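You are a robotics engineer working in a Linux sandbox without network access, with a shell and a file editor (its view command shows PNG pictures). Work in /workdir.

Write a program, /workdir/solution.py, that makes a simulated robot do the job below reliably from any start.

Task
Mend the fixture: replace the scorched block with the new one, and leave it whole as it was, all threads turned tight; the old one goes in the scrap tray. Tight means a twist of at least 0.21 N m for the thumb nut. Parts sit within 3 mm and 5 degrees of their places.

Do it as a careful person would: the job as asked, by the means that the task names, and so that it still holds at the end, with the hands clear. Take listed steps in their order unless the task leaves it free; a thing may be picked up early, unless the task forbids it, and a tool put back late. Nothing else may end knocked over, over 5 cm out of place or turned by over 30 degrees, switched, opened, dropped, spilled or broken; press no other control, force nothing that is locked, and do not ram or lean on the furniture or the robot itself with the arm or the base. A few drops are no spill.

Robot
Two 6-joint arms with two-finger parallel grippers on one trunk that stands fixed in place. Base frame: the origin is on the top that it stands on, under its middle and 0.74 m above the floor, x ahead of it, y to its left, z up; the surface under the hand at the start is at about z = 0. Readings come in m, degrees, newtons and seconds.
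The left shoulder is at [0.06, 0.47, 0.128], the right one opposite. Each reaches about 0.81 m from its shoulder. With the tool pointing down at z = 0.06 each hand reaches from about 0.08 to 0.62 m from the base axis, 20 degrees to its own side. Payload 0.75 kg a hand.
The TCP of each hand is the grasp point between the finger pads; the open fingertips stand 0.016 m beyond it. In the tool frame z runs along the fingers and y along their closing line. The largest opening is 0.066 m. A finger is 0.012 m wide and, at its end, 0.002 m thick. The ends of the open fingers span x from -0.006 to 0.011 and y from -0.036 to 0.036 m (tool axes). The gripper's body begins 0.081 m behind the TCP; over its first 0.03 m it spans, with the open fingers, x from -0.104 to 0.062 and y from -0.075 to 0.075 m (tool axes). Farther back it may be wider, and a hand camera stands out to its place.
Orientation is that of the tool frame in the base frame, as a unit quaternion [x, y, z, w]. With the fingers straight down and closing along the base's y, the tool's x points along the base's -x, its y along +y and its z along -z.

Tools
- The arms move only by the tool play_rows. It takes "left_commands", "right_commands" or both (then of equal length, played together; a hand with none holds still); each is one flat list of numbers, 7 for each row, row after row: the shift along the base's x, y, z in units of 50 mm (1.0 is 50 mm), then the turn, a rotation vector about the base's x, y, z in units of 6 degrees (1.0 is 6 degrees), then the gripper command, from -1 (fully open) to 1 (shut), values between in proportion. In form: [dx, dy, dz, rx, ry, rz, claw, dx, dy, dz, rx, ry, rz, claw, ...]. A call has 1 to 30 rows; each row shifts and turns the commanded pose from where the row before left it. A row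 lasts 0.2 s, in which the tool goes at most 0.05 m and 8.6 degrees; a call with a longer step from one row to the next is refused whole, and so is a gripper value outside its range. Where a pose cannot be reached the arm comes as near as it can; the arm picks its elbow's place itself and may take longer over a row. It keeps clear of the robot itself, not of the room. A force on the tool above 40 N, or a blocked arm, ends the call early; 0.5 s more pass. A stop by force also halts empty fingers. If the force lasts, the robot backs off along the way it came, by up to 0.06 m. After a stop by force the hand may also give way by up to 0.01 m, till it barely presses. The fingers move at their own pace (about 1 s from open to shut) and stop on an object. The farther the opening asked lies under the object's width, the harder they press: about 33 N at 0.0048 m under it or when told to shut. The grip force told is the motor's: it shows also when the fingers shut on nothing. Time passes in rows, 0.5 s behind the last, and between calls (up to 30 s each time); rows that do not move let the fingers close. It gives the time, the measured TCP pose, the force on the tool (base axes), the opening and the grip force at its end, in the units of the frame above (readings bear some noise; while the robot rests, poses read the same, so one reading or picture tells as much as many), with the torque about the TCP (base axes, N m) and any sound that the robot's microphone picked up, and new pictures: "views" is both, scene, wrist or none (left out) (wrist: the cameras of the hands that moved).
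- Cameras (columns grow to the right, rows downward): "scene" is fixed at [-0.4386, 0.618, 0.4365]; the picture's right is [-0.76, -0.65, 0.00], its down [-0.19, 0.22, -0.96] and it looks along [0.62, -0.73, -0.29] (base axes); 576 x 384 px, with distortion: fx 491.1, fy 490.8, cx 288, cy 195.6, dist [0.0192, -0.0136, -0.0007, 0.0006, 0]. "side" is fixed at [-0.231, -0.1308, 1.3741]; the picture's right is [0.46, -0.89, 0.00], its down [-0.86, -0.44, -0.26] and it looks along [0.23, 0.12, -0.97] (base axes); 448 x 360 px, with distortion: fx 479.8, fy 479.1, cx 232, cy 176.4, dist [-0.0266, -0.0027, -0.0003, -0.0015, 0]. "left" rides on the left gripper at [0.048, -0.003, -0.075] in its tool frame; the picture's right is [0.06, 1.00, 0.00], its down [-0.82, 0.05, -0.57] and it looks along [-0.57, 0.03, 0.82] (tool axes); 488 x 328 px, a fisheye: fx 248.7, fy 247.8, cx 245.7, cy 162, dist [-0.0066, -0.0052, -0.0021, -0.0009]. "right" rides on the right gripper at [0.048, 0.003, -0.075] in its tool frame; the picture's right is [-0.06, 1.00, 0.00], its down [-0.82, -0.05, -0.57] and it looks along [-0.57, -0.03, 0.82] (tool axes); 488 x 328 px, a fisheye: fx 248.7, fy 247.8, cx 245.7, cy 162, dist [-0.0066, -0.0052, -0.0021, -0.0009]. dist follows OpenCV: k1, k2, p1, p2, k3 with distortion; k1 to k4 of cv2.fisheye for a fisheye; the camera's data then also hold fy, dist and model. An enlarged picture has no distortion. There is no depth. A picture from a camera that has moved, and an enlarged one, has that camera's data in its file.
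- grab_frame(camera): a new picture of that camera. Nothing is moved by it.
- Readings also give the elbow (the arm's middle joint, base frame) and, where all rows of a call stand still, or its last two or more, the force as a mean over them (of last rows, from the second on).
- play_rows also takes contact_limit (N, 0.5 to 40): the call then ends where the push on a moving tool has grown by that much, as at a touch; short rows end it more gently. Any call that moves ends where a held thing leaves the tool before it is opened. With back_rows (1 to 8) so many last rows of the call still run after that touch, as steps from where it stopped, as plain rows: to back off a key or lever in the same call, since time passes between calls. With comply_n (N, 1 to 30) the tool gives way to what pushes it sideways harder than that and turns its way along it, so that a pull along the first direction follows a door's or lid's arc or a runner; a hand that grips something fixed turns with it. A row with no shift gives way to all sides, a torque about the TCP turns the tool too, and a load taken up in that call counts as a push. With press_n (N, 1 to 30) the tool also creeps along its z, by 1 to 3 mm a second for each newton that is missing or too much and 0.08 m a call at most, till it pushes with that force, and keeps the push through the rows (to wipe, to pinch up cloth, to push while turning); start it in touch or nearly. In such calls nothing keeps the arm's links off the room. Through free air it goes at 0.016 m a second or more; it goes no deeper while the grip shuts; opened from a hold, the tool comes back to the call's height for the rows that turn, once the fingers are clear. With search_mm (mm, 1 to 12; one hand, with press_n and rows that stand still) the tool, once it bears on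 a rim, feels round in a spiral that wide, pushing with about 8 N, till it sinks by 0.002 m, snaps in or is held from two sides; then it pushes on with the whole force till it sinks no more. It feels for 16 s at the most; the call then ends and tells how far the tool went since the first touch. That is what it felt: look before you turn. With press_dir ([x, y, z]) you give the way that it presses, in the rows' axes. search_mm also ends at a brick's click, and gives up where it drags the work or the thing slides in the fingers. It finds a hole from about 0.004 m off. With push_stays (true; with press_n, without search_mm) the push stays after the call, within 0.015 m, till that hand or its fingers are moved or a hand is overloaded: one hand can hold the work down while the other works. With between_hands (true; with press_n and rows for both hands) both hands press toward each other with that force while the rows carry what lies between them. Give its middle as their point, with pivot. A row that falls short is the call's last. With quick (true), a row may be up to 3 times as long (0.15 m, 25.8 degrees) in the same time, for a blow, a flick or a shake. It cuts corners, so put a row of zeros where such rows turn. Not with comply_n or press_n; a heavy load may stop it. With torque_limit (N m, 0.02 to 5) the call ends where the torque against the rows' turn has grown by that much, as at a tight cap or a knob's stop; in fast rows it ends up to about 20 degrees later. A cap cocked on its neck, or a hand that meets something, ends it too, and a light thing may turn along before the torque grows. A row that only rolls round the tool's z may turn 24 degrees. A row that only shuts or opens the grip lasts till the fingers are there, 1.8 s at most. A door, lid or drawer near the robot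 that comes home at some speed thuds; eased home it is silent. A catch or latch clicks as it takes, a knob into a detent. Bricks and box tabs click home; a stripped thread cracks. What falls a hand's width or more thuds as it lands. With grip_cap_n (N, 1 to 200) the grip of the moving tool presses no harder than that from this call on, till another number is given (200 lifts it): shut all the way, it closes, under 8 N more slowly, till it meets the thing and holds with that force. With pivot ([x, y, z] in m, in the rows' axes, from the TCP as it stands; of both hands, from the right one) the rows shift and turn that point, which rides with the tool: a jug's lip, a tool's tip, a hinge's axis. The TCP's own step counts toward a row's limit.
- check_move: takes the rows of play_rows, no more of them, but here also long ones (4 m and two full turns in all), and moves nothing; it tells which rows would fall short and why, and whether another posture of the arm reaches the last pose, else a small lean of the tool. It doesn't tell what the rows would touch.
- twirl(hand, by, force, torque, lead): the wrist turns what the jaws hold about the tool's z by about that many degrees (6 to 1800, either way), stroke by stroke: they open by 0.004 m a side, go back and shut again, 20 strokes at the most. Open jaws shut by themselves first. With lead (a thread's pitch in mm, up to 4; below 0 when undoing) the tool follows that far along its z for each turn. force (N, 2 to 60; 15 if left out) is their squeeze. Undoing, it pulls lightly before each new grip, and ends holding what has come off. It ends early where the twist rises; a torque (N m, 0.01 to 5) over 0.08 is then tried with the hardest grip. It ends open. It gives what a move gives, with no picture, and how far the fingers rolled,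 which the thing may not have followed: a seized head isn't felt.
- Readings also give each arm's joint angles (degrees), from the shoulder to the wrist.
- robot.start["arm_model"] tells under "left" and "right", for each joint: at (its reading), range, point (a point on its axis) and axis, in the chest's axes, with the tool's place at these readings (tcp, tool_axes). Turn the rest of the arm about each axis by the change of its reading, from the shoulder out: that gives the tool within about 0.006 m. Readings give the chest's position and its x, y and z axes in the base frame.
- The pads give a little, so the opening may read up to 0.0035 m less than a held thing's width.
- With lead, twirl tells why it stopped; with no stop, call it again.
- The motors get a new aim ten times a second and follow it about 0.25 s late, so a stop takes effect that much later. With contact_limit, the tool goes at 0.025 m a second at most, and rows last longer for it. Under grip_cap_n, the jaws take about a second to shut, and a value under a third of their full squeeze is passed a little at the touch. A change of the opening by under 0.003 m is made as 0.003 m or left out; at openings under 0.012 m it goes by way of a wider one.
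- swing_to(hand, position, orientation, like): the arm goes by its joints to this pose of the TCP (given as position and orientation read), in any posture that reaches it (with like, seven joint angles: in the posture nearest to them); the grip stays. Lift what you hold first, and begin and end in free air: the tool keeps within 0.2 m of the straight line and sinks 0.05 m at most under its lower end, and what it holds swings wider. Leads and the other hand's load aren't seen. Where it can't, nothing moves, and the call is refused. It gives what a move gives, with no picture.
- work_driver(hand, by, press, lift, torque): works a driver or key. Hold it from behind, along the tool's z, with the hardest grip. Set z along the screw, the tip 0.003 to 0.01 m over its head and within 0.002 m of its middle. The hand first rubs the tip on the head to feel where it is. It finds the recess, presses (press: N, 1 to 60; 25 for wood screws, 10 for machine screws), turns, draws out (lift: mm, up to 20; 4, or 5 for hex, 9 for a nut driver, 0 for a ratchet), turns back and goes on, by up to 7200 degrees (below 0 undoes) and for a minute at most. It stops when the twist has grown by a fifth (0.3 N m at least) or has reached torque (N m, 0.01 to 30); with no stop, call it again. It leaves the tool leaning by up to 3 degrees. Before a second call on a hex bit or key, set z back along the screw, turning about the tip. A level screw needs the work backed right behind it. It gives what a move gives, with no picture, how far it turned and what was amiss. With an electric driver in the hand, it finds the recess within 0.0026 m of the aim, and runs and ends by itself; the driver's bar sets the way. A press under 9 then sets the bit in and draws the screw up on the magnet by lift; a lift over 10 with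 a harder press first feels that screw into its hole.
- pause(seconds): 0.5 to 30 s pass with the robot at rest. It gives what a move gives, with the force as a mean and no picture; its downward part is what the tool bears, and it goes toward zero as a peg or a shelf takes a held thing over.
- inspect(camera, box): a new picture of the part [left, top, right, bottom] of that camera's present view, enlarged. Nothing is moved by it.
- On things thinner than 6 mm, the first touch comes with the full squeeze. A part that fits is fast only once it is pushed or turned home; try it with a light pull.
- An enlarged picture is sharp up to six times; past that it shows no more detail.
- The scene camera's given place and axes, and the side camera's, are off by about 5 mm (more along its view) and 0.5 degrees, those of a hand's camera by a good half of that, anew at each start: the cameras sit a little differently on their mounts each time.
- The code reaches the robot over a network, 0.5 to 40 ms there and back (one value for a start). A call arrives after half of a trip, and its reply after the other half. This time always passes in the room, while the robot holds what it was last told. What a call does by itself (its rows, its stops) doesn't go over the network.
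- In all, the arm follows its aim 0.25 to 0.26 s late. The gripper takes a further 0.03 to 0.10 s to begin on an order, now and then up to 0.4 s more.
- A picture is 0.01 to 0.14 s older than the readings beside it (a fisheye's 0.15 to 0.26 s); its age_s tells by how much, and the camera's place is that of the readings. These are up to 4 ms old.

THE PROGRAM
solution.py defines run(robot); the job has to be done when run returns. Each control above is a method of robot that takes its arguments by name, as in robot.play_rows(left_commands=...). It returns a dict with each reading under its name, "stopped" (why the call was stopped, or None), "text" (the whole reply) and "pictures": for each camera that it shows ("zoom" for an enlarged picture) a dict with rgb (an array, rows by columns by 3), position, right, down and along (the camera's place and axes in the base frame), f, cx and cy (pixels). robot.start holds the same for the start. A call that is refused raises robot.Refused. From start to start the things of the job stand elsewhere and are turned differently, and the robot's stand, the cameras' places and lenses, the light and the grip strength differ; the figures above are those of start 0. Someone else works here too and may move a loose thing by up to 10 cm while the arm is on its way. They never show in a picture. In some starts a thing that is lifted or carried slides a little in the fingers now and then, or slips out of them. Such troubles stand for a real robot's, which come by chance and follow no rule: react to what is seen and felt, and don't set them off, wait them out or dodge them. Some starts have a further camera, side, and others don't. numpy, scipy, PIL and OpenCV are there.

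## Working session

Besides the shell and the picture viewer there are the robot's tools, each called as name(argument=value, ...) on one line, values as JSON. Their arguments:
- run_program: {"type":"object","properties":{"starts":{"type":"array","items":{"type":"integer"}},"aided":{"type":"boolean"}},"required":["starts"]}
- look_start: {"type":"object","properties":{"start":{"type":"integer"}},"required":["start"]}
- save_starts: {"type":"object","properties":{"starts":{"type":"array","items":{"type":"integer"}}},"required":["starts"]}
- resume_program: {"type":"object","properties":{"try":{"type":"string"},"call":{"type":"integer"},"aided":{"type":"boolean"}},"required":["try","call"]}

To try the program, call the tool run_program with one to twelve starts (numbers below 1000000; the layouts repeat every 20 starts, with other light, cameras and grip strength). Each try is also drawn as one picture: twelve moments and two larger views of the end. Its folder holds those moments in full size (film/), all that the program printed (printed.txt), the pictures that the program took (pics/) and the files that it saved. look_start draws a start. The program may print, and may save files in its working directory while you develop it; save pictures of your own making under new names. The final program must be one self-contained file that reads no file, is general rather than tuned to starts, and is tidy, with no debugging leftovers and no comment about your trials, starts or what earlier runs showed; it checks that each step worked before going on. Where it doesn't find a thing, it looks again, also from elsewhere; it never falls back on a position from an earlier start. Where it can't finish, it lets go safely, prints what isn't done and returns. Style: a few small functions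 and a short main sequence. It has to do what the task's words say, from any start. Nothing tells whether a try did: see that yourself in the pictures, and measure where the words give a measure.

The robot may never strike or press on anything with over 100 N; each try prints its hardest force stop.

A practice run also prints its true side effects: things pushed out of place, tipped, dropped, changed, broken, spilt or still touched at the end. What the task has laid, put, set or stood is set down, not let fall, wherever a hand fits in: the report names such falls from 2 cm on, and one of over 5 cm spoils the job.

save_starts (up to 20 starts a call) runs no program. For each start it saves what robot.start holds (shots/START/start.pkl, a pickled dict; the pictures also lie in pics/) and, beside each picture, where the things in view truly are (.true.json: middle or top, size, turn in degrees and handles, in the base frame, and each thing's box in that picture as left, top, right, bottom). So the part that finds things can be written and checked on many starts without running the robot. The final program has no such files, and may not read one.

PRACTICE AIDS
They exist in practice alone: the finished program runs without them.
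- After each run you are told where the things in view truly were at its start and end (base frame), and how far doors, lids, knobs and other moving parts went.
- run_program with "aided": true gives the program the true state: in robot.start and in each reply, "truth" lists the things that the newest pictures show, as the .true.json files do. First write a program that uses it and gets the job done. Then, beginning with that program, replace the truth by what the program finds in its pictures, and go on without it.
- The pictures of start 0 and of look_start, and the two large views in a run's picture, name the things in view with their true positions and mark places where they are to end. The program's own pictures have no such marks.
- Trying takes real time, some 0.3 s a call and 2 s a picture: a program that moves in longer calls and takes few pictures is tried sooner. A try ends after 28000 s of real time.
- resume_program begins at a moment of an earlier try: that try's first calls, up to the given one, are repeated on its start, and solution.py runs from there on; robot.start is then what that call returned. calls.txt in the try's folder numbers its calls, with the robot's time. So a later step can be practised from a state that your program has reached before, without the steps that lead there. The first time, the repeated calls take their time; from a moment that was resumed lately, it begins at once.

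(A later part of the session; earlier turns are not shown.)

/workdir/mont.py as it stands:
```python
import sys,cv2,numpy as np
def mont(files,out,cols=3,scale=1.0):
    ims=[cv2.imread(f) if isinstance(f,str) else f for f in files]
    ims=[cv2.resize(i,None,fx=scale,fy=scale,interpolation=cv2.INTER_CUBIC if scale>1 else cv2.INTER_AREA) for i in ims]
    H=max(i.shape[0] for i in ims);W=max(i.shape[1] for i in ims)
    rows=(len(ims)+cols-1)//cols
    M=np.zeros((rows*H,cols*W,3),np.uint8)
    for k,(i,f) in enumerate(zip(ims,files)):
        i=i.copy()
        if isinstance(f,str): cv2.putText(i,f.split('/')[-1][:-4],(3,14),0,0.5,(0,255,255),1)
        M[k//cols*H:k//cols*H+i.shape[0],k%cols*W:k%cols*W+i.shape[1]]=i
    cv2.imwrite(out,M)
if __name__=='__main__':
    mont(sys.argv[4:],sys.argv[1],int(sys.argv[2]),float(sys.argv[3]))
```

```bash
cd /workdir && grep -a -n "=====" runs/009_start9/out.txt | tail -1; sed -n '/transfer  left collar/,$p' runs/009_start9/out.txt | head -24 | cut -c1-170; ls runs/009_start9/d*.jpg | tail -2; python3 mont.py tmp/m.png 4 1 $(ls runs/009_start9/d*.jpg | tail -2) $(ls runs/009_start1/d*.jpg | tail -2) $(ls runs/009_start0/d*.jpg | tail -8 | head -4)
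```

```text
182: 211   281 ===== transfer  left collar park
 211   281 ===== transfer  left collar park
 212   283    glide [  0.    0.  118.9] miss [-0.2  1.  -0.1] z 187.9 F [-0.1, 1.3, -3.5]
 213   285    glide [  69.1 -110.5  112.1] miss [0.7 0.8 0.8] z 300.8 F [-0.2, -0.4, -3.0]
 214   288    glide [  50.2 -365.9 -120.5] miss [ 0.4  0.2 -4.8] z 171.2 F [-2.5, 7.5, -2.9]
 215   288  look left 0.81 [ 0.  -1.  -3.9] [-1.  -0.4  0.1]
 216   289    glide [-0.4  0.8 -7.3] miss [ 0.2 -1.2 -0.6] z 159.4 F [-0.1, 1.0, 0.6]
 217   289  look left 0.79 [ 0.3 -0.9  3.5] [-0.5 -0.2  0. ]
 218   291    glide [ -0.4   2.1 -27.9] miss [-0.7 -0.  -2.3] z 132.7 F [0.0, -1.2, 2.7]
 219   291  look left 0.79 [ 0.2 -0.9 -2.6] [ 0.3  0.  -0.2]
 220   292    glide [0.5 0.9 4.9] miss [-0.6 -0.8 -6.1] z 128.9 F [0.8, -2.8, -2.0]
 221   292    glide [0.6 0.8 6.1] miss [-0.7 -0.1 -4.1] z 130.9 F [0.4, -3.2, -1.2]
 222   293    glide [0.7 0.1 4.1] miss [-0.1 -0.5 -3.8] z 131.2 F [-0.2, -0.1, -0.2]
 223   294    glide [0.1 0.5 3.8] miss [ 0.6  0.  -2.8] z 132.2 F [-2.0, 7.4, -1.5]
 224   294    glide [-0.6 -0.   2.8] miss [ 0.7  0.  -2.4] z 132.6 F [-1.0, 1.8, 0.7]
 225   296 FAILED the fingers have missed the collar
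 226   298 STOPPED stopped in row 4 (left hand): the held thing left the tool; the commanded pose is now the measured one | stopped in row 4 (left hand): the held thing l
 226   298    glide [ 0.   0.  55.4] miss [ 0.7  0.2 -2.9] z 185.1 F [1.0, -2.9, 2.3]
 226   298 Traceback (most recent call last):
  File "solution.py", line 920, in run
    else: _run(robot)
          ~~~~^^^^^^^
  File "solution.py", line 874, in run
    hand.travel(hand.lookouts[0])
    ~~~~~~~~~~~^^^^^^^^^^^^^^^^^^
runs/009_start9/d0217.jpg
runs/009_start9/d0219.jpg
```

View /workdir/tmp/m.png

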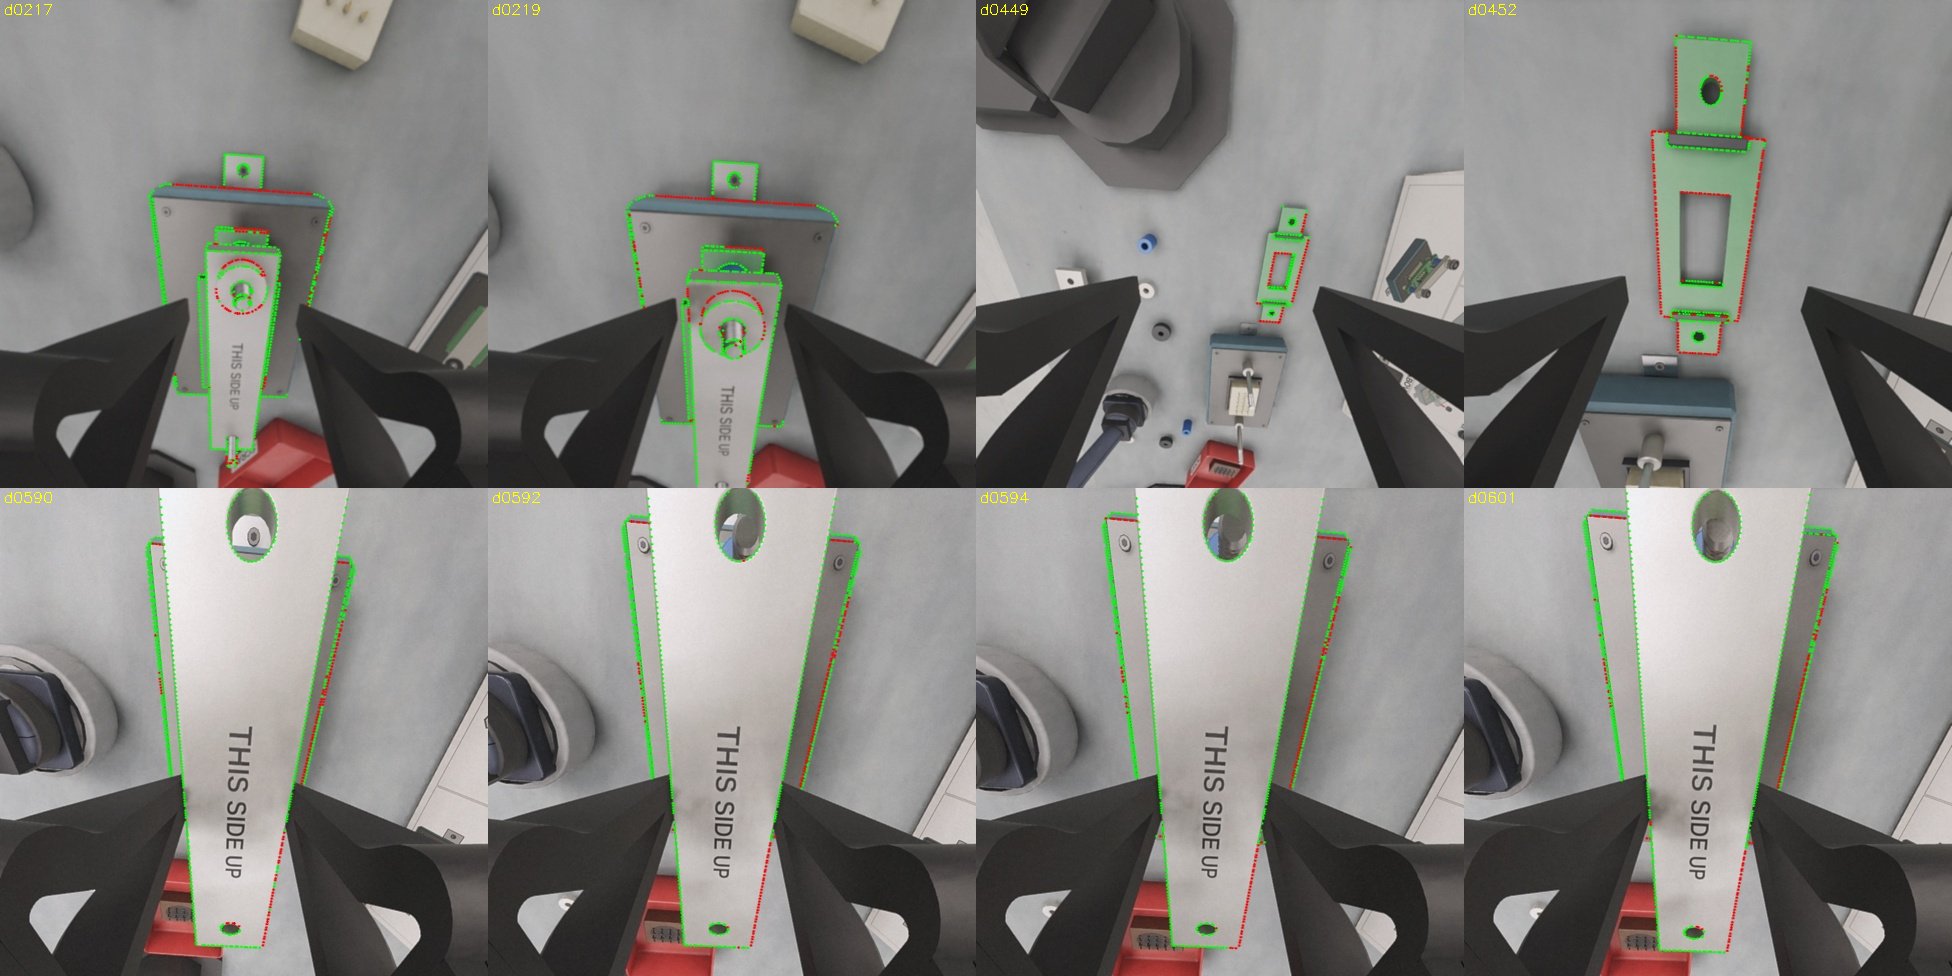

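```bash
cd /workdir && ls && wc -l p/*.py && cat build.py && cat p/a_geo.py p/b_model.py
```

```text
ba0.py
ba1.py
build.py
col.py
dev.py
lib0.py
lib1.py
mont.py
ov.py
p
pics
plot.py
runs
shots
solution.py
src
start0
t1.py
t2.py
t3.py
t5.py
t6.py
tmp
   80 p/a_geo.py
  106 p/b_model.py
  178 p/c_vis.py
  220 p/d_arm.py
  290 p/e_job.py
   51 p/z_dev.py
  925 total
"""build.py dev | final | resume RUN N script.py"""
import sys,re,pickle,base64,zlib
src=''.join(open('p/'+f).read() for f in ('a_geo.py','b_model.py','c_vis.py','d_arm.py','e_job.py'))
if sys.argv[1]=='final': src=''.join(l for l in src.splitlines(True) if not l.rstrip().endswith('#D'))
else: src+=open('p/z_dev.py').read()
if sys.argv[1]=='dev' and len(sys.argv)>2: src+=open(sys.argv[2]).read()
if sys.argv[1]=='resume':
    st,log=pickle.load(open(f'runs/{sys.argv[2]}/log.pkl','rb'))
    c=[k for n,k,o in log if n=='check' and k['n']==int(sys.argv[3])][-1]
    src+='CHECK=%r\n'%base64.b64encode(zlib.compress(pickle.dumps(c)))+open(sys.argv[4]).read()
open('solution.py','w').write(src); compile(src,'solution.py','exec'); print(len(src.splitlines()),'lines')
"""Mend the test fixture: strip it, swap the scorched block for the new one, build it up again.

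The motors' readings are only roughly true. So each hand works out where it is, and where the
parts are, by fitting a model of the parts to the edges that its own camera sees.
Poses are 4 x 4 matrices in metres; the shapes of the parts are given in millimetres.
"""
import cv2
import numpy as np
from numpy.linalg import inv, norm, solve
from scipy.spatial import ConvexHull
from scipy.spatial.transform import Rotation

MM = 1e-3


class Mishap(Exception):
    """A step has not worked."""


# ---------------------------------------------------------------- poses

def pose(place=(0, 0, 0), axes=np.eye(3)):
    T = np.eye(4)
    T[:3, 3], T[:3, :3] = place, axes
    return T


def turn(vector):
    return cv2.Rodrigues(np.asarray(vector, float))[0]


def yaw(degrees):
    return turn([0, 0, np.radians(degrees)])


def heading(T):
    return np.degrees(np.arctan2(T[1, 0], T[0, 0]))


def raised(T, by):
    return pose([0, 0, by]) @ T


def at_height(T, z):
    return raised(T, z - T[2, 3])


def flat(T):
    """The same pose, standing level on the table."""
    return pose([T[0, 3], T[1, 3], 0], yaw(heading(T)))


def gap(A, B):
    """The shift and the rotation vector that lead from pose A to pose B."""
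    return np.r_[B[:3, 3] - A[:3, 3], Rotation.from_matrix(B[:3, :3] @ A[:3, :3].T).as_rotvec()]


def nudge(d, pivot):
    """The motion that turns by d[3:] about the pivot and shifts by d[:3]."""
    R = turn(d[3:])
    return pose(pivot + d[:3] - R @ pivot, R)


def spread(across, up, tilt, twist):
    """How unsure a pose is, from millimetres and degrees."""
    return np.r_[np.array([across, across, up]) * MM, np.radians([tilt, tilt, twist])] + 1e-6


def carry(T, points):
    return points @ T[:3, :3].T + T[:3, 3]


def unit(v):
    return v / (norm(v, axis=-1, keepdims=True) + 1e-12)


def grid(xs, ys):
    return np.stack(np.meshgrid(xs, ys, [0.]), -1).reshape(-1, 3)


# ---------------------------------------------------------------- the parts

class Solid:
    """A convex body of one colour. Its marks lie along its edges, 1 mm apart: each holds
    its place, the step to the next one and the normals of the two faces that meet there."""

    def __init__(self, corners, colour):
        P = np.array(corners, float) * MM
        hull = ConvexHull(P)
        faces = hull.equations
        self.colour = np.array(colour, float)
        self.planes = faces[np.unique(faces.round(5), axis=0, return_index=True)[1]]
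        self.middle = P.mean(0)
        self.radius = norm(P - self.middle, axis=1).max()
        marks = []
        for (i, k), j in np.ndenumerate(hull.neighbors):
            if j > i and faces[i, :3] @ faces[j, :3] < .9999:
                a, b = P[np.delete(hull.simplices[i], k)]
                n = int(np.ceil(norm(b - a) / MM))
                marks += [[a + (b - a) * (m + .5) / n, (b - a) / n, faces[i, :3], faces[j, :3]]
                          for m in range(n)]
        self.marks = np.array(marks)


def box(hx, hy, z0, z1, colour, x=0, y=0, bevel=0):
    cuts = np.unique(bevel * (1 - np.eye(3)), axis=0)
    return Solid([(x + i * (hx - a), y + j * (hy - b), z) for a, b, c in cuts
                  for i in SIDES for j in SIDES for z in (z0 + c, z1 - c)], colour)


def disc(r, z0, z1, colour, x=0, y=0, top=None):
    angles = np.linspace(0, 2 * np.pi, 40 if r > 6 else 20, endpoint=False)
    return Solid([(x + q * np.cos(a), y + q * np.sin(a), z)
                  for q, z in ((r, z0), (top or r, z1)) for a in angles], colour)


def both(half):
    return half(-1) + half(1)


SIDES = (-1, 1)
TABLE, DARK, STEEL, WHITE = (160, 161, 162), (88, 88, 92), (165, 162, 158), (200, 199, 193)
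GREEN, RED, UNKNOWN = (120, 166, 126), (205, 85, 85), (np.nan,) * 3
POST, POST_TOP, RIM = 68, 139.7, 52.5
SHAPES = {
    "fixture": [box(64.8, 99.8, 0, 42, (110, 138, 148), bevel=4.9),
                box(60.7, 95.7, 42, 45, (120, 118, 115))] + both(lambda s: [
                    box(14.7, 12, 0, 3, (175, 170, 168), y=s * 109.5),
                    disc(4.3, 3, 5, DARK, y=s * 111.9),
                    box(29, 1.85, 45, RIM, DARK, y=s * 39.15),
                    box(1.85, 41, 45, RIM, DARK, x=s * 27.15),
                    disc(8.9, 45, 67, STEEL, y=s * POST),
                    disc(4, 67, 118, UNKNOWN, y=s * POST),
                    disc(4, 118, 138, STEEL, y=s * POST),
                    disc(4, 138, POST_TOP, STEEL, y=s * POST, top=3)]),
    "scorched block": [box(23, 35, 0, 22, (100, 72, 55), bevel=1)],
    "new block": [box(23, 35, 0, 22, (215, 208, 178), bevel=1)],
    "plate": both(lambda s: [box(6.8, 52.1, 0, 8, GREEN, x=s * 21.2),
                             box(16, 28.5, 0, 8, GREEN, y=s * 55.5),
                             box(20, 2.7, 8, 12, DARK, y=s * 49.4),
                             disc(5, 7, 8.02, (65, 95, 70), y=s * POST)]),
    "sleeve": [disc(9.95, 0, 30, (60, 95, 165)), disc(5.2, 29, 30.02, (30, 42, 76))],
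    "bridge": [box(18, 84, 24, 36, WHITE)] + both(lambda s: [
        disc(2.5, 0, 24, UNKNOWN, 11, s * 37, top=4),
        disc(2.5, 0, 24, UNKNOWN, -11, s * 37, top=4),
        disc(5, 35, 36.02, (110, 110, 108), y=s * POST)]),
    "collar": [disc(12.5, 0, 9, (197, 191, 185)), disc(5.2, 8, 9.02, (140, 139, 134))],
    "nut": [disc(15.5, 5, 17, (74, 75, 77)), disc(10, 0, 5, (150, 120, 55)),
            disc(5.2, 16, 17.02, (45, 45, 45))],
    "tray": [box(62, 85, 0, 4, RED)] + both(lambda s: [box(1.5, 85, 0, 45, RED, x=s * 61),
                                                       box(62.5, 1.5, 0, 45, RED, y=s * 83.5)]),
}
FINGERS = {s: [
    Solid([(x, s * y, 16) for x in (-2.3, 7.7) for y in (0, 1.5)]
          + [(x, s * y, -44) for x in (-24.8, 19.3) for y in (6.2, 28.3)], (55, 55, 55)),
    Solid([(x, s * y, z) for x, inner, z in ((27, 9, -25), (10, 17, -16), (30, 5, -70), (-40, 5, -70))
           for y in (inner, 60)] + [(-26, s * 6, -44), (-26, s * 60, -30)], UNKNOWN)] for s in SIDES}
# The width between the fingers, the TCP's height over the part's foot, and the height of
# that foot when the part first meets the posts or the rim of the pocket.
HANDLING = {"scorched block": (46, 27, RIM), "new block": (46, 27, RIM), "plate": (56, 17, POST_TOP),
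            "sleeve": (20, 30, POST_TOP), "bridge": (36, 39, POST_TOP - 24),
            "collar": (25, 18, POST_TOP), "nut": (31, 21, POST_TOP)}
# The fixture's parts from the bottom up, with the y and z of their seats.
STACK = [("scorched block", 0, 45), ("plate", 0, 67), ("sleeve", -POST, 75), ("sleeve", POST, 75),
         ("bridge", 0, 81), ("collar", POST, 117), ("collar", -POST, 117),
         ("nut", -POST, 126), ("nut", POST, 126)]
PITCH, THREAD = 1.25 * MM, 8 * MM


class Part:
    """A thing of the job: T is where it is believed to be, seat where it belongs."""

    def __init__(self, name, seat=None, mounted=False):
        self.name, self.seat, self.mounted = name, seat, mounted
        self.T = seat if mounted else None
        self.solids = SHAPES[name]
        self.points = np.concatenate([solid.marks[::4, 0] for solid in self.solids])
        self.size = np.abs(self.points).max(0)
        self.round = name in ("sleeve", "collar", "nut")
        self.width, self.hold, self.entry = np.array(HANDLING.get(name, (0, 0, 0))) * MM


def bodies(parts):
    return [(part.solids, part.T) for part in parts if part.T is not None]
```

```bash
cd /workdir && cat p/c_vis.py
```

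```text
# ---------------------------------------------------------------- seeing

class View:
    """A picture without distortion, and the pose T of the camera that took it."""

    def __init__(self, picture, T, gain):
        self.image = (picture["rgb"] * gain).astype("f4")
        self.f, self.centre, self.T = picture["f"], np.array([picture["cx"], picture["cy"]]) - .5, T

    def project(self, points):
        p = (points - self.T[:3, 3]) @ self.T[:3, :3]
        return self.centre + self.f * p[..., :2] / np.maximum(p[..., 2:], MM)

    def rays(self, uv):
        return unit(np.c_[(uv - self.centre) / self.f, np.ones(len(uv))]) @ self.T[:3, :3].T

    def shows(self, uv):
        return ((uv > 3) & (uv < np.array(self.image.shape[1::-1]) - 4)).all(-1)


def sample(image, uv, border=cv2.BORDER_REPLICATE):
    return cv2.remap(image, uv.astype("f4"), None, cv2.INTER_LINEAR, borderMode=border)


def cast(scene, eye, rays):
    """How far each ray goes into the model, and the colour that it meets."""
    depth, colour = np.full(len(rays), 9.), np.tile(np.array(TABLE, float), (len(rays), 1))
    for solids, T in scene:
        origin, ways = carry(inv(T), eye), rays @ T[:3, :3]
        for solid in solids:
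            middle, normals = solid.middle - origin, solid.planes[:, :3]
            k = np.flatnonzero((ways @ middle) ** 2 > middle @ middle - solid.radius ** 2)
            slope = ways[k] @ normals.T + 1e-12
            t = -(normals @ origin + solid.planes[:, 3]) / slope
            enter, leave = np.where(slope < 0, t, -9), np.where(slope > 0, t, 9).min(1)
            face, near = enter.argmax(1), enter.max(1)
            hit = (near > 0) & (near < leave) & (near < depth[k])
            depth[k[hit]] = near[hit]
            colour[k[hit]] = np.outer(.72 + .28 * normals[face[hit]] @ T[2, :3], solid.colour)
    return depth, colour


def outline(view, movers, others):
    """Points on the visible edges of the movers; for each, the way across the edge in the
    picture, the change of colour expected along that way, and whose edge it is."""
    marks = [np.concatenate([s.marks for s in solids]) @ T[:3, :3].T + np.outer([1, 0, 0, 0], T[:3, 3])
             for solids, T in movers]
    owner = np.repeat(np.arange(len(marks)), [len(m) for m in marks])
    X, step, n1, n2 = np.concatenate(marks).transpose(1, 0, 2)
    eye, uv = view.T[:3, 3], view.project(X)
    front1, front2 = ((eye - X) * n1).sum(1) > 0, ((eye - X) * n2).sum(1) > 0
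    along = view.project(X + step) - uv
    edge = ((front1 != front2) | front1 & ((n1 * n2).sum(1) < .6)) & view.shows(uv)
    k = np.flatnonzero(np.diff(np.cumsum(edge * norm(along, axis=1)) // 3, prepend=0))
    across = unit(along[k])[:, ::-1] * [1, -1]
    beside = np.vstack([uv[k] + d * across for d in (0, .1, -.1, 1.5, -1.5)])
    depth, colour = cast(movers + others, eye, view.rays(beside))
    c = colour.reshape(5, -1, 3)
    jump = c[1] - c[2]
    alone = norm(c[3] - c[1], axis=1) + norm(c[4] - c[2], axis=1) + 1 < .4 * norm(jump, axis=1)
    good = alone & (depth[:len(k)] > norm(X[k] - eye, axis=1) - .3 * MM)
    return X[k][good], across[good], jump[good], owner[k][good]


def edginess(change, jump):
    """How much a change of colour looks like the expected one. Between similar greys
    either may be the brighter, as metal mirrors its surroundings."""
    grey = jump.mean(-1, keepdims=True)
    doubt = 1 - np.abs(grey[..., 0]) / 90 - norm(jump - grey, axis=-1) / 20
    expected = (change * unit(grey + 3 * (jump - grey))).sum(-1)
    return np.where(doubt > 0, np.maximum(expected, doubt * norm(change, axis=-1)), expected)


def find_edges(view, uv, across, jump, reach):
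    """How many pixels from each point its edge really lies, and how much to trust that."""
    s = np.arange(-reach - 1, reach + 1.1, .5)
    lines = uv[:, None] + s[:, None] * across[:, None]
    profile = sum(sample(view.image, lines + k * across[:, None, ::-1] * [1, -1]) for k in (-1, 0, 1)) / 3
    g = edginess(profile[:, 3:] - profile[:, :-3], jump[:, None])
    s, before, here, after = s[1:-4] + .75, g[:, :-2], g[:, 1:-1], g[:, 2:]
    peak = (here > before) & (here >= after)
    k = (peak * np.minimum(here, 50) * np.exp(-.7 * (s / reach) ** 2)).argmax(1)
    a, b, c, found = (v[np.arange(len(k)), k] for v in (before, here, after, peak))
    found &= b > np.maximum(6, .08 * norm(jump, axis=1))
    return s[k] + .25 * np.clip((a - c) / (a - 2 * b + c - 1e-6), -1, 1), found * np.minimum(b / 30, 1)


def flow(view, points, pivot):
    """How the points move in the picture under each of the six small motions about the pivot."""
    moved = [view.project(carry(nudge(d * 1e-5, pivot), points)) for d in np.eye(6)]
    return (np.stack(moved, -1) - view.project(points)[..., None]) / 1e-5


def rough_fit(view, edges, pivot, sigma):
    """Search by ever narrower random draws for the motion that lays the edges on the picture."""
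    rng = np.random.default_rng(0)
    some = rng.permutation(len(edges[0]))[:250]
    X, across, jump, _ = (v[some] for v in edges)
    uv, J, d, cov = view.project(X), flow(view, X, pivot), np.zeros(6), np.diag(1.5 * sigma ** 2)
    for _ in range(9):
        blur = np.sqrt(np.einsum("nik,kl,nil->", J, cov, J) / max(len(X), 1))
        if blur < 1.5:
            break
        w = np.clip(blur / 4, 1.5, 6)
        draws = np.vstack([d, rng.multivariate_normal(d, cov, 600)])
        image, at = cv2.GaussianBlur(view.image, (0, 0), w / 2), uv + (J @ draws.T).transpose(2, 0, 1)
        change = sample(image, at + w * across) - sample(image, at - w * across)
        match = edginess(change, jump) / np.sqrt((change ** 2 + .16 * jump ** 2).sum(-1) + 400)
        best = draws[np.argsort(.004 * ((draws / sigma) ** 2).sum(1) - match.mean(1))[:20]]
        d, cov = best[:3].mean(0), .8 * np.cov(best.T) + .15 * cov
    return d


def fit(view, movers, others, pivot, sigma):
    """The motion that brings the movers to where the picture shows them, and the share of their
    edges that then match. All but the first may also shift a little by themselves."""
    sigmas = np.concatenate([sigma] + [spread(.3, .15, 0, .2)] * (len(movers) - 1))
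    d = np.zeros((len(movers), 6))
    d[0] = rough_fit(view, outline(view, movers, others), pivot, sigma)
    for reach in (5, 3, 2):
        moved = [(solids, nudge(d[0], pivot) @ nudge(d[i] * (i > 0), T[:3, 3]) @ T)
                 for i, (solids, T) in enumerate(movers)]
        X, across, jump, owner = outline(view, moved, others)
        if len(X) < 12:
            return np.eye(4), 0.
        pivots = [pivot + d[0, :3]] + [T[:3, 3] for _, T in moved[1:]]
        A = np.hstack([np.einsum("ni,nik,n->nk", across, flow(view, X, p), (owner == i) | (i == 0))
                       for i, p in enumerate(pivots)])
        offset, trust = find_edges(view, view.project(X), across, jump, reach)
        step = np.zeros(d.size)
        for tolerance in np.geomspace(reach, reach / 4, 5):
            W = A.T * trust / (1 + ((offset - A @ step) / tolerance) ** 2) ** 2
            step = solve(W @ A + np.diag(sigmas ** -2), W @ offset - d.ravel() / sigmas ** 2)
        d += step.reshape(-1, 6)
    view.__dict__.setdefault('last', []).append((view.project(X) + across * (A @ step)[:, None], offset - A @ step, trust))  #D
    return nudge(d[0], pivot), np.mean((trust > 0) & (np.abs(offset - A @ step) < 1))


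def tint(rgb):
    """Colours as brightness and hue, measured from the table's."""
    return np.log((rgb + 15) / np.add(TABLE, 15)) @ np.array([[.33, 2, 0], [.33, -2, -2], [.33, 0, 2]])


def likeness(view, tints, scene, aims, shifts):
    """How alike the picture and the model look round the aims, for each shift of the model."""
    eye = view.T[:3, 3]
    rays = unit(aims - eye)
    depth, colour = cast(scene, eye, rays)
    points = eye + rays * np.minimum(depth, np.abs(eye[2] / rays[:, 2]))[:, None]
    seen = sample(tints, view.project(points + shifts[:, None]), cv2.BORDER_CONSTANT)
    seen, wanted = (v - v.mean(-2, keepdims=True) for v in (seen, np.nan_to_num(tint(colour))))
    return 2 * (seen * wanted).sum((1, 2)) / ((seen ** 2).sum((1, 2)) + (wanted ** 2).sum() + 1e-6)


def likely_places(view, shape, size, turns, screens):
    """Up to three poses on the table at which the picture looks most like the shape."""
    n = len(view.image)
    rays = view.rays(grid(np.arange(2, n, 4), np.arange(2, n, 4))[:, :2])
    free = (cast(screens, view.T[:3, 3], rays)[0] > 1).reshape(n // 4, -1).astype("u1")
    free = cv2.resize(cv2.erode(free, np.ones((3, 3))), (n, n))
    tints = (tint(cv2.GaussianBlur(view.image, (0, 0), 1)) * free[..., None]).astype("f4")
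    aims = np.random.default_rng(0).uniform([-1, -1, 0], 1, (250, 3)) * (1.2 * size + [.006, .006, 0])
    steps = np.linspace(-.04, .04, int(.24 / min(size[0], .03)), endpoint=False)
    shifts, found = grid(steps, steps), []
    for cell in grid(np.arange(-.16, .45, .08), np.arange(-.48, .49, .08)):
        if view.shows(view.project(cell + shifts)).any() and norm((cell - view.T[:3, 3])[:2]) < .5:
            for R in turns:
                T = pose(cell, R)
                score = likeness(view, tints, [(s, T @ S) for s, S in shape], carry(T, aims), shifts)
                found.append((score.max(), pose(cell + shifts[score.argmax()], R)))
    places = []
    for score, T in sorted(found, key=lambda item: -item[0]):
        if score > .3 and all(norm((T - P)[:3, 3]) > size[0] for P in places):
            if len(places) < 3: note('   cand', mm(T[:3, 3]), round(heading(T)), '%.2f' % score)  #D
            places.append(T)
    return places[:3]
```

```bash
cd /workdir && cat p/d_arm.py
```

```text
# ---------------------------------------------------------------- moving

DOWN = np.diag([-1., 1, -1])
JOINTS = [0, 1, 3, 4, 5, 6]
CLEAR = .158  # what is carried passes over everything with its foot at this height


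class Arm:
    """One arm. Its true joint angles are the read ones, q, plus the offsets that the camera
    reveals. Its commands make up for the sag and the friction of its joints."""

    def __init__(self, robot, name):
        self.robot, self.name, self.side = robot, name, 1 if name == "left" else -1
        model, chest = robot.start["arm_model"][name], robot.start["chest position"]
        self.q0 = np.radians(model["at"])[JOINTS]
        self.points = np.array(model["point"])[JOINTS] + chest
        self.axes = unit(np.array(model["axis"])[JOINTS])
        tool_axes = Rotation.from_matrix(np.transpose(model["tool_axes"])).as_matrix()
        self.T0 = self.command = pose(np.add(model["tcp"], chest), tool_axes)
        self.offsets, self.bias, self.claw = np.zeros(6), np.zeros(6), -1.
        self.read(robot.start)

    def forward(self, q):
        """The tool's pose at these joint angles, and its Jacobian."""
        T, points, axes = np.eye(4), [], []
        for point, axis, angle in zip(self.points, self.axes, q - self.q0):
            points.append(carry(T, point))
            axes.append(T[:3, :3] @ axis)
            T = T @ nudge(np.r_[0, 0, 0, axis * angle], point)
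        T = T @ self.T0
        return T, np.c_[np.cross(axes, T[:3, 3] - np.array(points)), axes].T

    def inverse(self, goal, q):
        for _ in range(40):
            T, J = self.forward(q)
            step = solve(J.T @ J + 1e-5 * np.eye(6), J.T @ gap(T, goal))
            q = q + step / max(1, norm(step) / .3)
            q[2] = max(q[2], .1)
            if norm(step) < 1e-5:
                break
        return q

    def read(self, reply):
        place, quaternion, angles, self.width, force, torque = (
            reply[f"{self.name}_{key}"] for key in
            ("position", "orientation", "joint angles", "gripper_width", "force", "torque"))
        self.reading = pose(place, Rotation.from_quat(quaternion).as_matrix())
        self.q = self.inverse(self.reading, np.radians(angles)[JOINTS])
        self.load, self.twist = force[2], torque[2]
        self.o = reply  #D

    @property
    def T(self):
        return self.forward(self.q + self.offsets)[0]

    def aim(self, q, effort=0):
        """The command that brings the joints to q; effort, from -1 to 1, is against friction."""
        reach = norm((self.forward(q)[0][:3, 3] - self.points[0])[:2])
        sag = np.radians([0, 2.7 * reach - .38, .4, 0, 0, 0])
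        friction = np.radians([.1, .25 + reach, .3, .13, .18, .15])
        return self.forward(q + self.bias - sag + effort * friction)[0]

    def play(self, commands, **options):
        """Play one row for each commanded pose. Gives the reason if the robot stopped early."""
        for first in range(0, len(commands), 30):
            rows = []
            for T in commands[first:first + 30]:
                rows += [*(gap(self.command, T) / np.repeat([.05, np.radians(6)], 3)).tolist(), self.claw]
                self.command = T
            reply = self.robot.play_rows(**{self.name + "_commands": rows}, **options)
            self.read(reply)
            if reply["stopped"]:
                note('STOPPED', reply['stopped'], '|', extra(reply))  #D
                self.command = self.reading
                return reply["stopped"]

    def glide(self, goal, step=.03, learn=.3):
        """Go straight to the goal. Gives by how much the tool has missed it."""
        start, q, effort, commands = self.T, self.q, 0, []
        way = gap(start, goal)
        n = int(max(norm(way[:3]) / step, np.degrees(norm(way[3:])) / 6)) + 1
        for i in range(1, n + 1):
            last, q = q, self.inverse(nudge(way * i / n, start[:3, 3]) @ start, q + self.offsets) - self.offsets
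            effort = np.clip(effort + np.degrees(q - last) / .2, -1, 1)
            commands.append(self.aim(q, effort))
        stopped = self.play(commands + commands[-1:] * (n > 1))
        self.robot.log.append(('glide', dict(hand=self.name, goal=q, q=self.q, effort=effort, bias=self.bias.copy(), learn=learn, way=way), None))  #D
        note('   glide', mm(way[:3]), 'miss', mm((self.T - goal)[:3, 3]), 'z %.1f' % (self.T[2, 3] * 1e3), 'F', self.o[self.name + '_force'])  #D
        if stopped:
            raise Mishap(f"the {self.name} arm was stopped ({stopped})")
        self.bias += learn * np.clip(q - self.q, -.01, .01)
        return (self.T - goal)[:3, 3]

    def settle(self, goal, within=MM):
        for _ in range(5):
            if norm(self.glide(goal, .01) * [1, 1, .7]) < within:
                break

    def travel(self, goal):
        """Rise to the goal's height, then cross over to it."""
        if self.T[2, 3] < goal[2, 3] - .01:
            self.glide(at_height(self.T, min(goal[2, 3], CLEAR + .03)), .02)
        self.glide(goal)

    def lower(self, goal, margin):
        """Feel the way down, from a margin above the goal to as far below it, until something
        bears the hand. Gives how far above the goal that is."""
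        while self.T[2, 3] > goal[2, 3] + margin + 3 * MM:
            z = max(goal[2, 3] + margin, self.T[2, 3] - .015)
            if self.glide(at_height(goal, z), .008, 0)[2] > 3 * MM and (self.load > 10 or z == goal[2, 3] + margin):
                break
        free = np.clip(self.load, 0, 5)
        for z in np.arange(self.T[2, 3] - 2 * MM, goal[2, 3] - margin, -2 * MM):
            if self.load > free + 5:
                break
            self.glide(at_height(goal, z), learn=0)
        return self.T[2, 3] - goal[2, 3]

    def grip(self, opening):
        """Work the fingers, with the arm pushing nowhere."""
        self.claw = float(np.clip(1 - opening / .033, -1, 1))
        self.play([self.command])

    def roll(self, to, pace=23, **options):
        """Turn the wrist alone to that angle, counted anticlockwise as seen from above."""
        by = to - self.side * np.degrees(self.q[5])
        angles = np.linspace(0, -by, int(abs(by) / pace) + 2)
        return self.play([self.aim(self.q) @ pose(axes=yaw(a)) for a in angles], **options)


class Hand(Arm):
    """An arm with its camera, and the part that it holds."""

    def __init__(self, robot, name, parts):
        super().__init__(robot, name)
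        s = self.side
        self.parts, self.held, self.grasp, self.gain = parts, None, None, 1
        self.facing = yaw(-90 * s) @ DOWN
        self.lookouts = [pose([x, s * y, z], yaw(-s * a) @ DOWN) for x, y, z, a in (
            (.17, .35, .3, 90), (.14, .25, .27, 70), (.23, .17, .26, 80), (.1, .19, .27, 105))]
        along = unit(np.array([-.5738, .0347 * s, .8183]))
        down = unit(np.cross(along, [.0604 * s, .9982, 0]))
        self.mount = pose([.0475, -.0031 * s, -.0753], np.c_[np.cross(down, along), down, along])

    def fingers(self):
        return [(FINGERS[s], self.T @ pose([0, s * self.width / 2, 0])) for s in SIDES]

    def view(self, window=(84, 0, 408, 200)):
        picture = self.robot.inspect(camera=self.name, box=list(window))["pictures"]["zoom"]
        if self.held:
            self.held.T = self.T @ self.grasp
        return View(picture, self.T @ self.mount, self.gain)

    def calibrate(self):
        """Learn the camera's colour cast from the table, and its place from the fingers."""
        self.glide(self.lookouts[0])
        view = self.view((94, 30, 394, 320))
        upper = view.image[:250].reshape(-1, 3)
        greyish = (upper[:, 0] < 1.35 * upper[:, 1]) & (upper[:, 1] > .6 * upper[:, 1].mean())
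        self.gain = 168 / np.median(upper[greyish], 0)
        view.image *= self.gain
        D, match = fit(view, self.fingers(), [], view.T[:3, 3], spread(3, 3, .25, .25))
        note('calibrate', self.name, self.gain, '%.2f' % match, mm((inv(self.T) @ inv(D) @ view.T - self.mount)[:3, 3])); show(self, view)  #D
        if match > .5:
            self.mount = inv(self.T) @ inv(D) @ view.T

    def correct(self, D, view):
        """Take it that the hand truly lies moved by D from where it was believed to be."""
        self.offsets = self.inverse(D @ self.T, self.q + self.offsets) - self.q
        view.T = self.T @ self.mount
        if self.held:
            self.held.T = self.T @ self.grasp

    def measure(self, view, part, sigma):
        """The part's pose as the picture shows it, and how well it matches there."""
        others = self.fingers() + bodies(p for p in self.parts if p is not part)
        D, match = fit(view, bodies([part]), others, carry(part.T, [0, 0, part.size[2]] * np.ones(3)), sigma)
        note(' measure', part.name, '%.2f' % match, 'moved', mm(gap(part.T, D @ part.T)[:3]), np.degrees(gap(part.T, D @ part.T)[3:]).round(1), 'at', mm((D @ part.T)[:3, 3])); show(self, view)  #D
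        return D @ part.T, match

    def look(self, doubt=1):
        """Take the hand's bearings from the fixture, and see how the held part lies in it."""
        for wider in (1, 2, 4):
            view = self.view()
            others = self.fingers() + bodies(p for p in self.parts if not p.mounted)
            D, match = fit(view, bodies(p for p in self.parts if p.mounted), others, self.T[:3, 3],
                           spread(2.5, 2.5, .8, .8) * doubt * wider)
            note(' look', self.name, '%.2f' % match, mm(gap(self.T, inv(D) @ self.T)[:3]), np.degrees(gap(self.T, inv(D) @ self.T)[3:]).round(1)); show(self, view, D)  #D
            if match > .5:
                self.correct(inv(D), view)
                return self.check_grasp(view) if self.held else view
        raise Mishap("the fixture does not look as it should")

    def check_grasp(self, view):
        part = self.held
        for wider in (1, 3):
            T, match = self.measure(view, part, spread(2, 2, 3, 0 if part.round else 2) * wider)
            if match > .4 and abs(self.width - part.width) < 5 * MM:
                part.T, self.grasp = T, inv(self.T) @ T
                note('   grasp', mm(self.grasp[:3, 3]), np.degrees(self.grasp[:2, 2]).round(1), self.width)  #D
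                return view
        raise Mishap(f"the {part.name} is not in the fingers as it should be")

    def gripping(self, part, T):
        """The tool's pose for gripping the part when that lies at T."""
        beyond = 0 if part.seat is None else norm((part.seat[:3, 3] - self.points[0])[:2]) - .555
        return T @ pose([0, self.side * np.clip(beyond, 0, .02), part.hold], self.facing)

    def bringing(self, T):
        """The tool's pose that brings the held part to T."""
        return T @ inv(self.grasp)

    def let_go(self):
        if self.held:
            self.held.T = self.T @ self.grasp
        self.play([self.aim(self.q)])
        self.grip(self.width + .016)
        self.held = None
```

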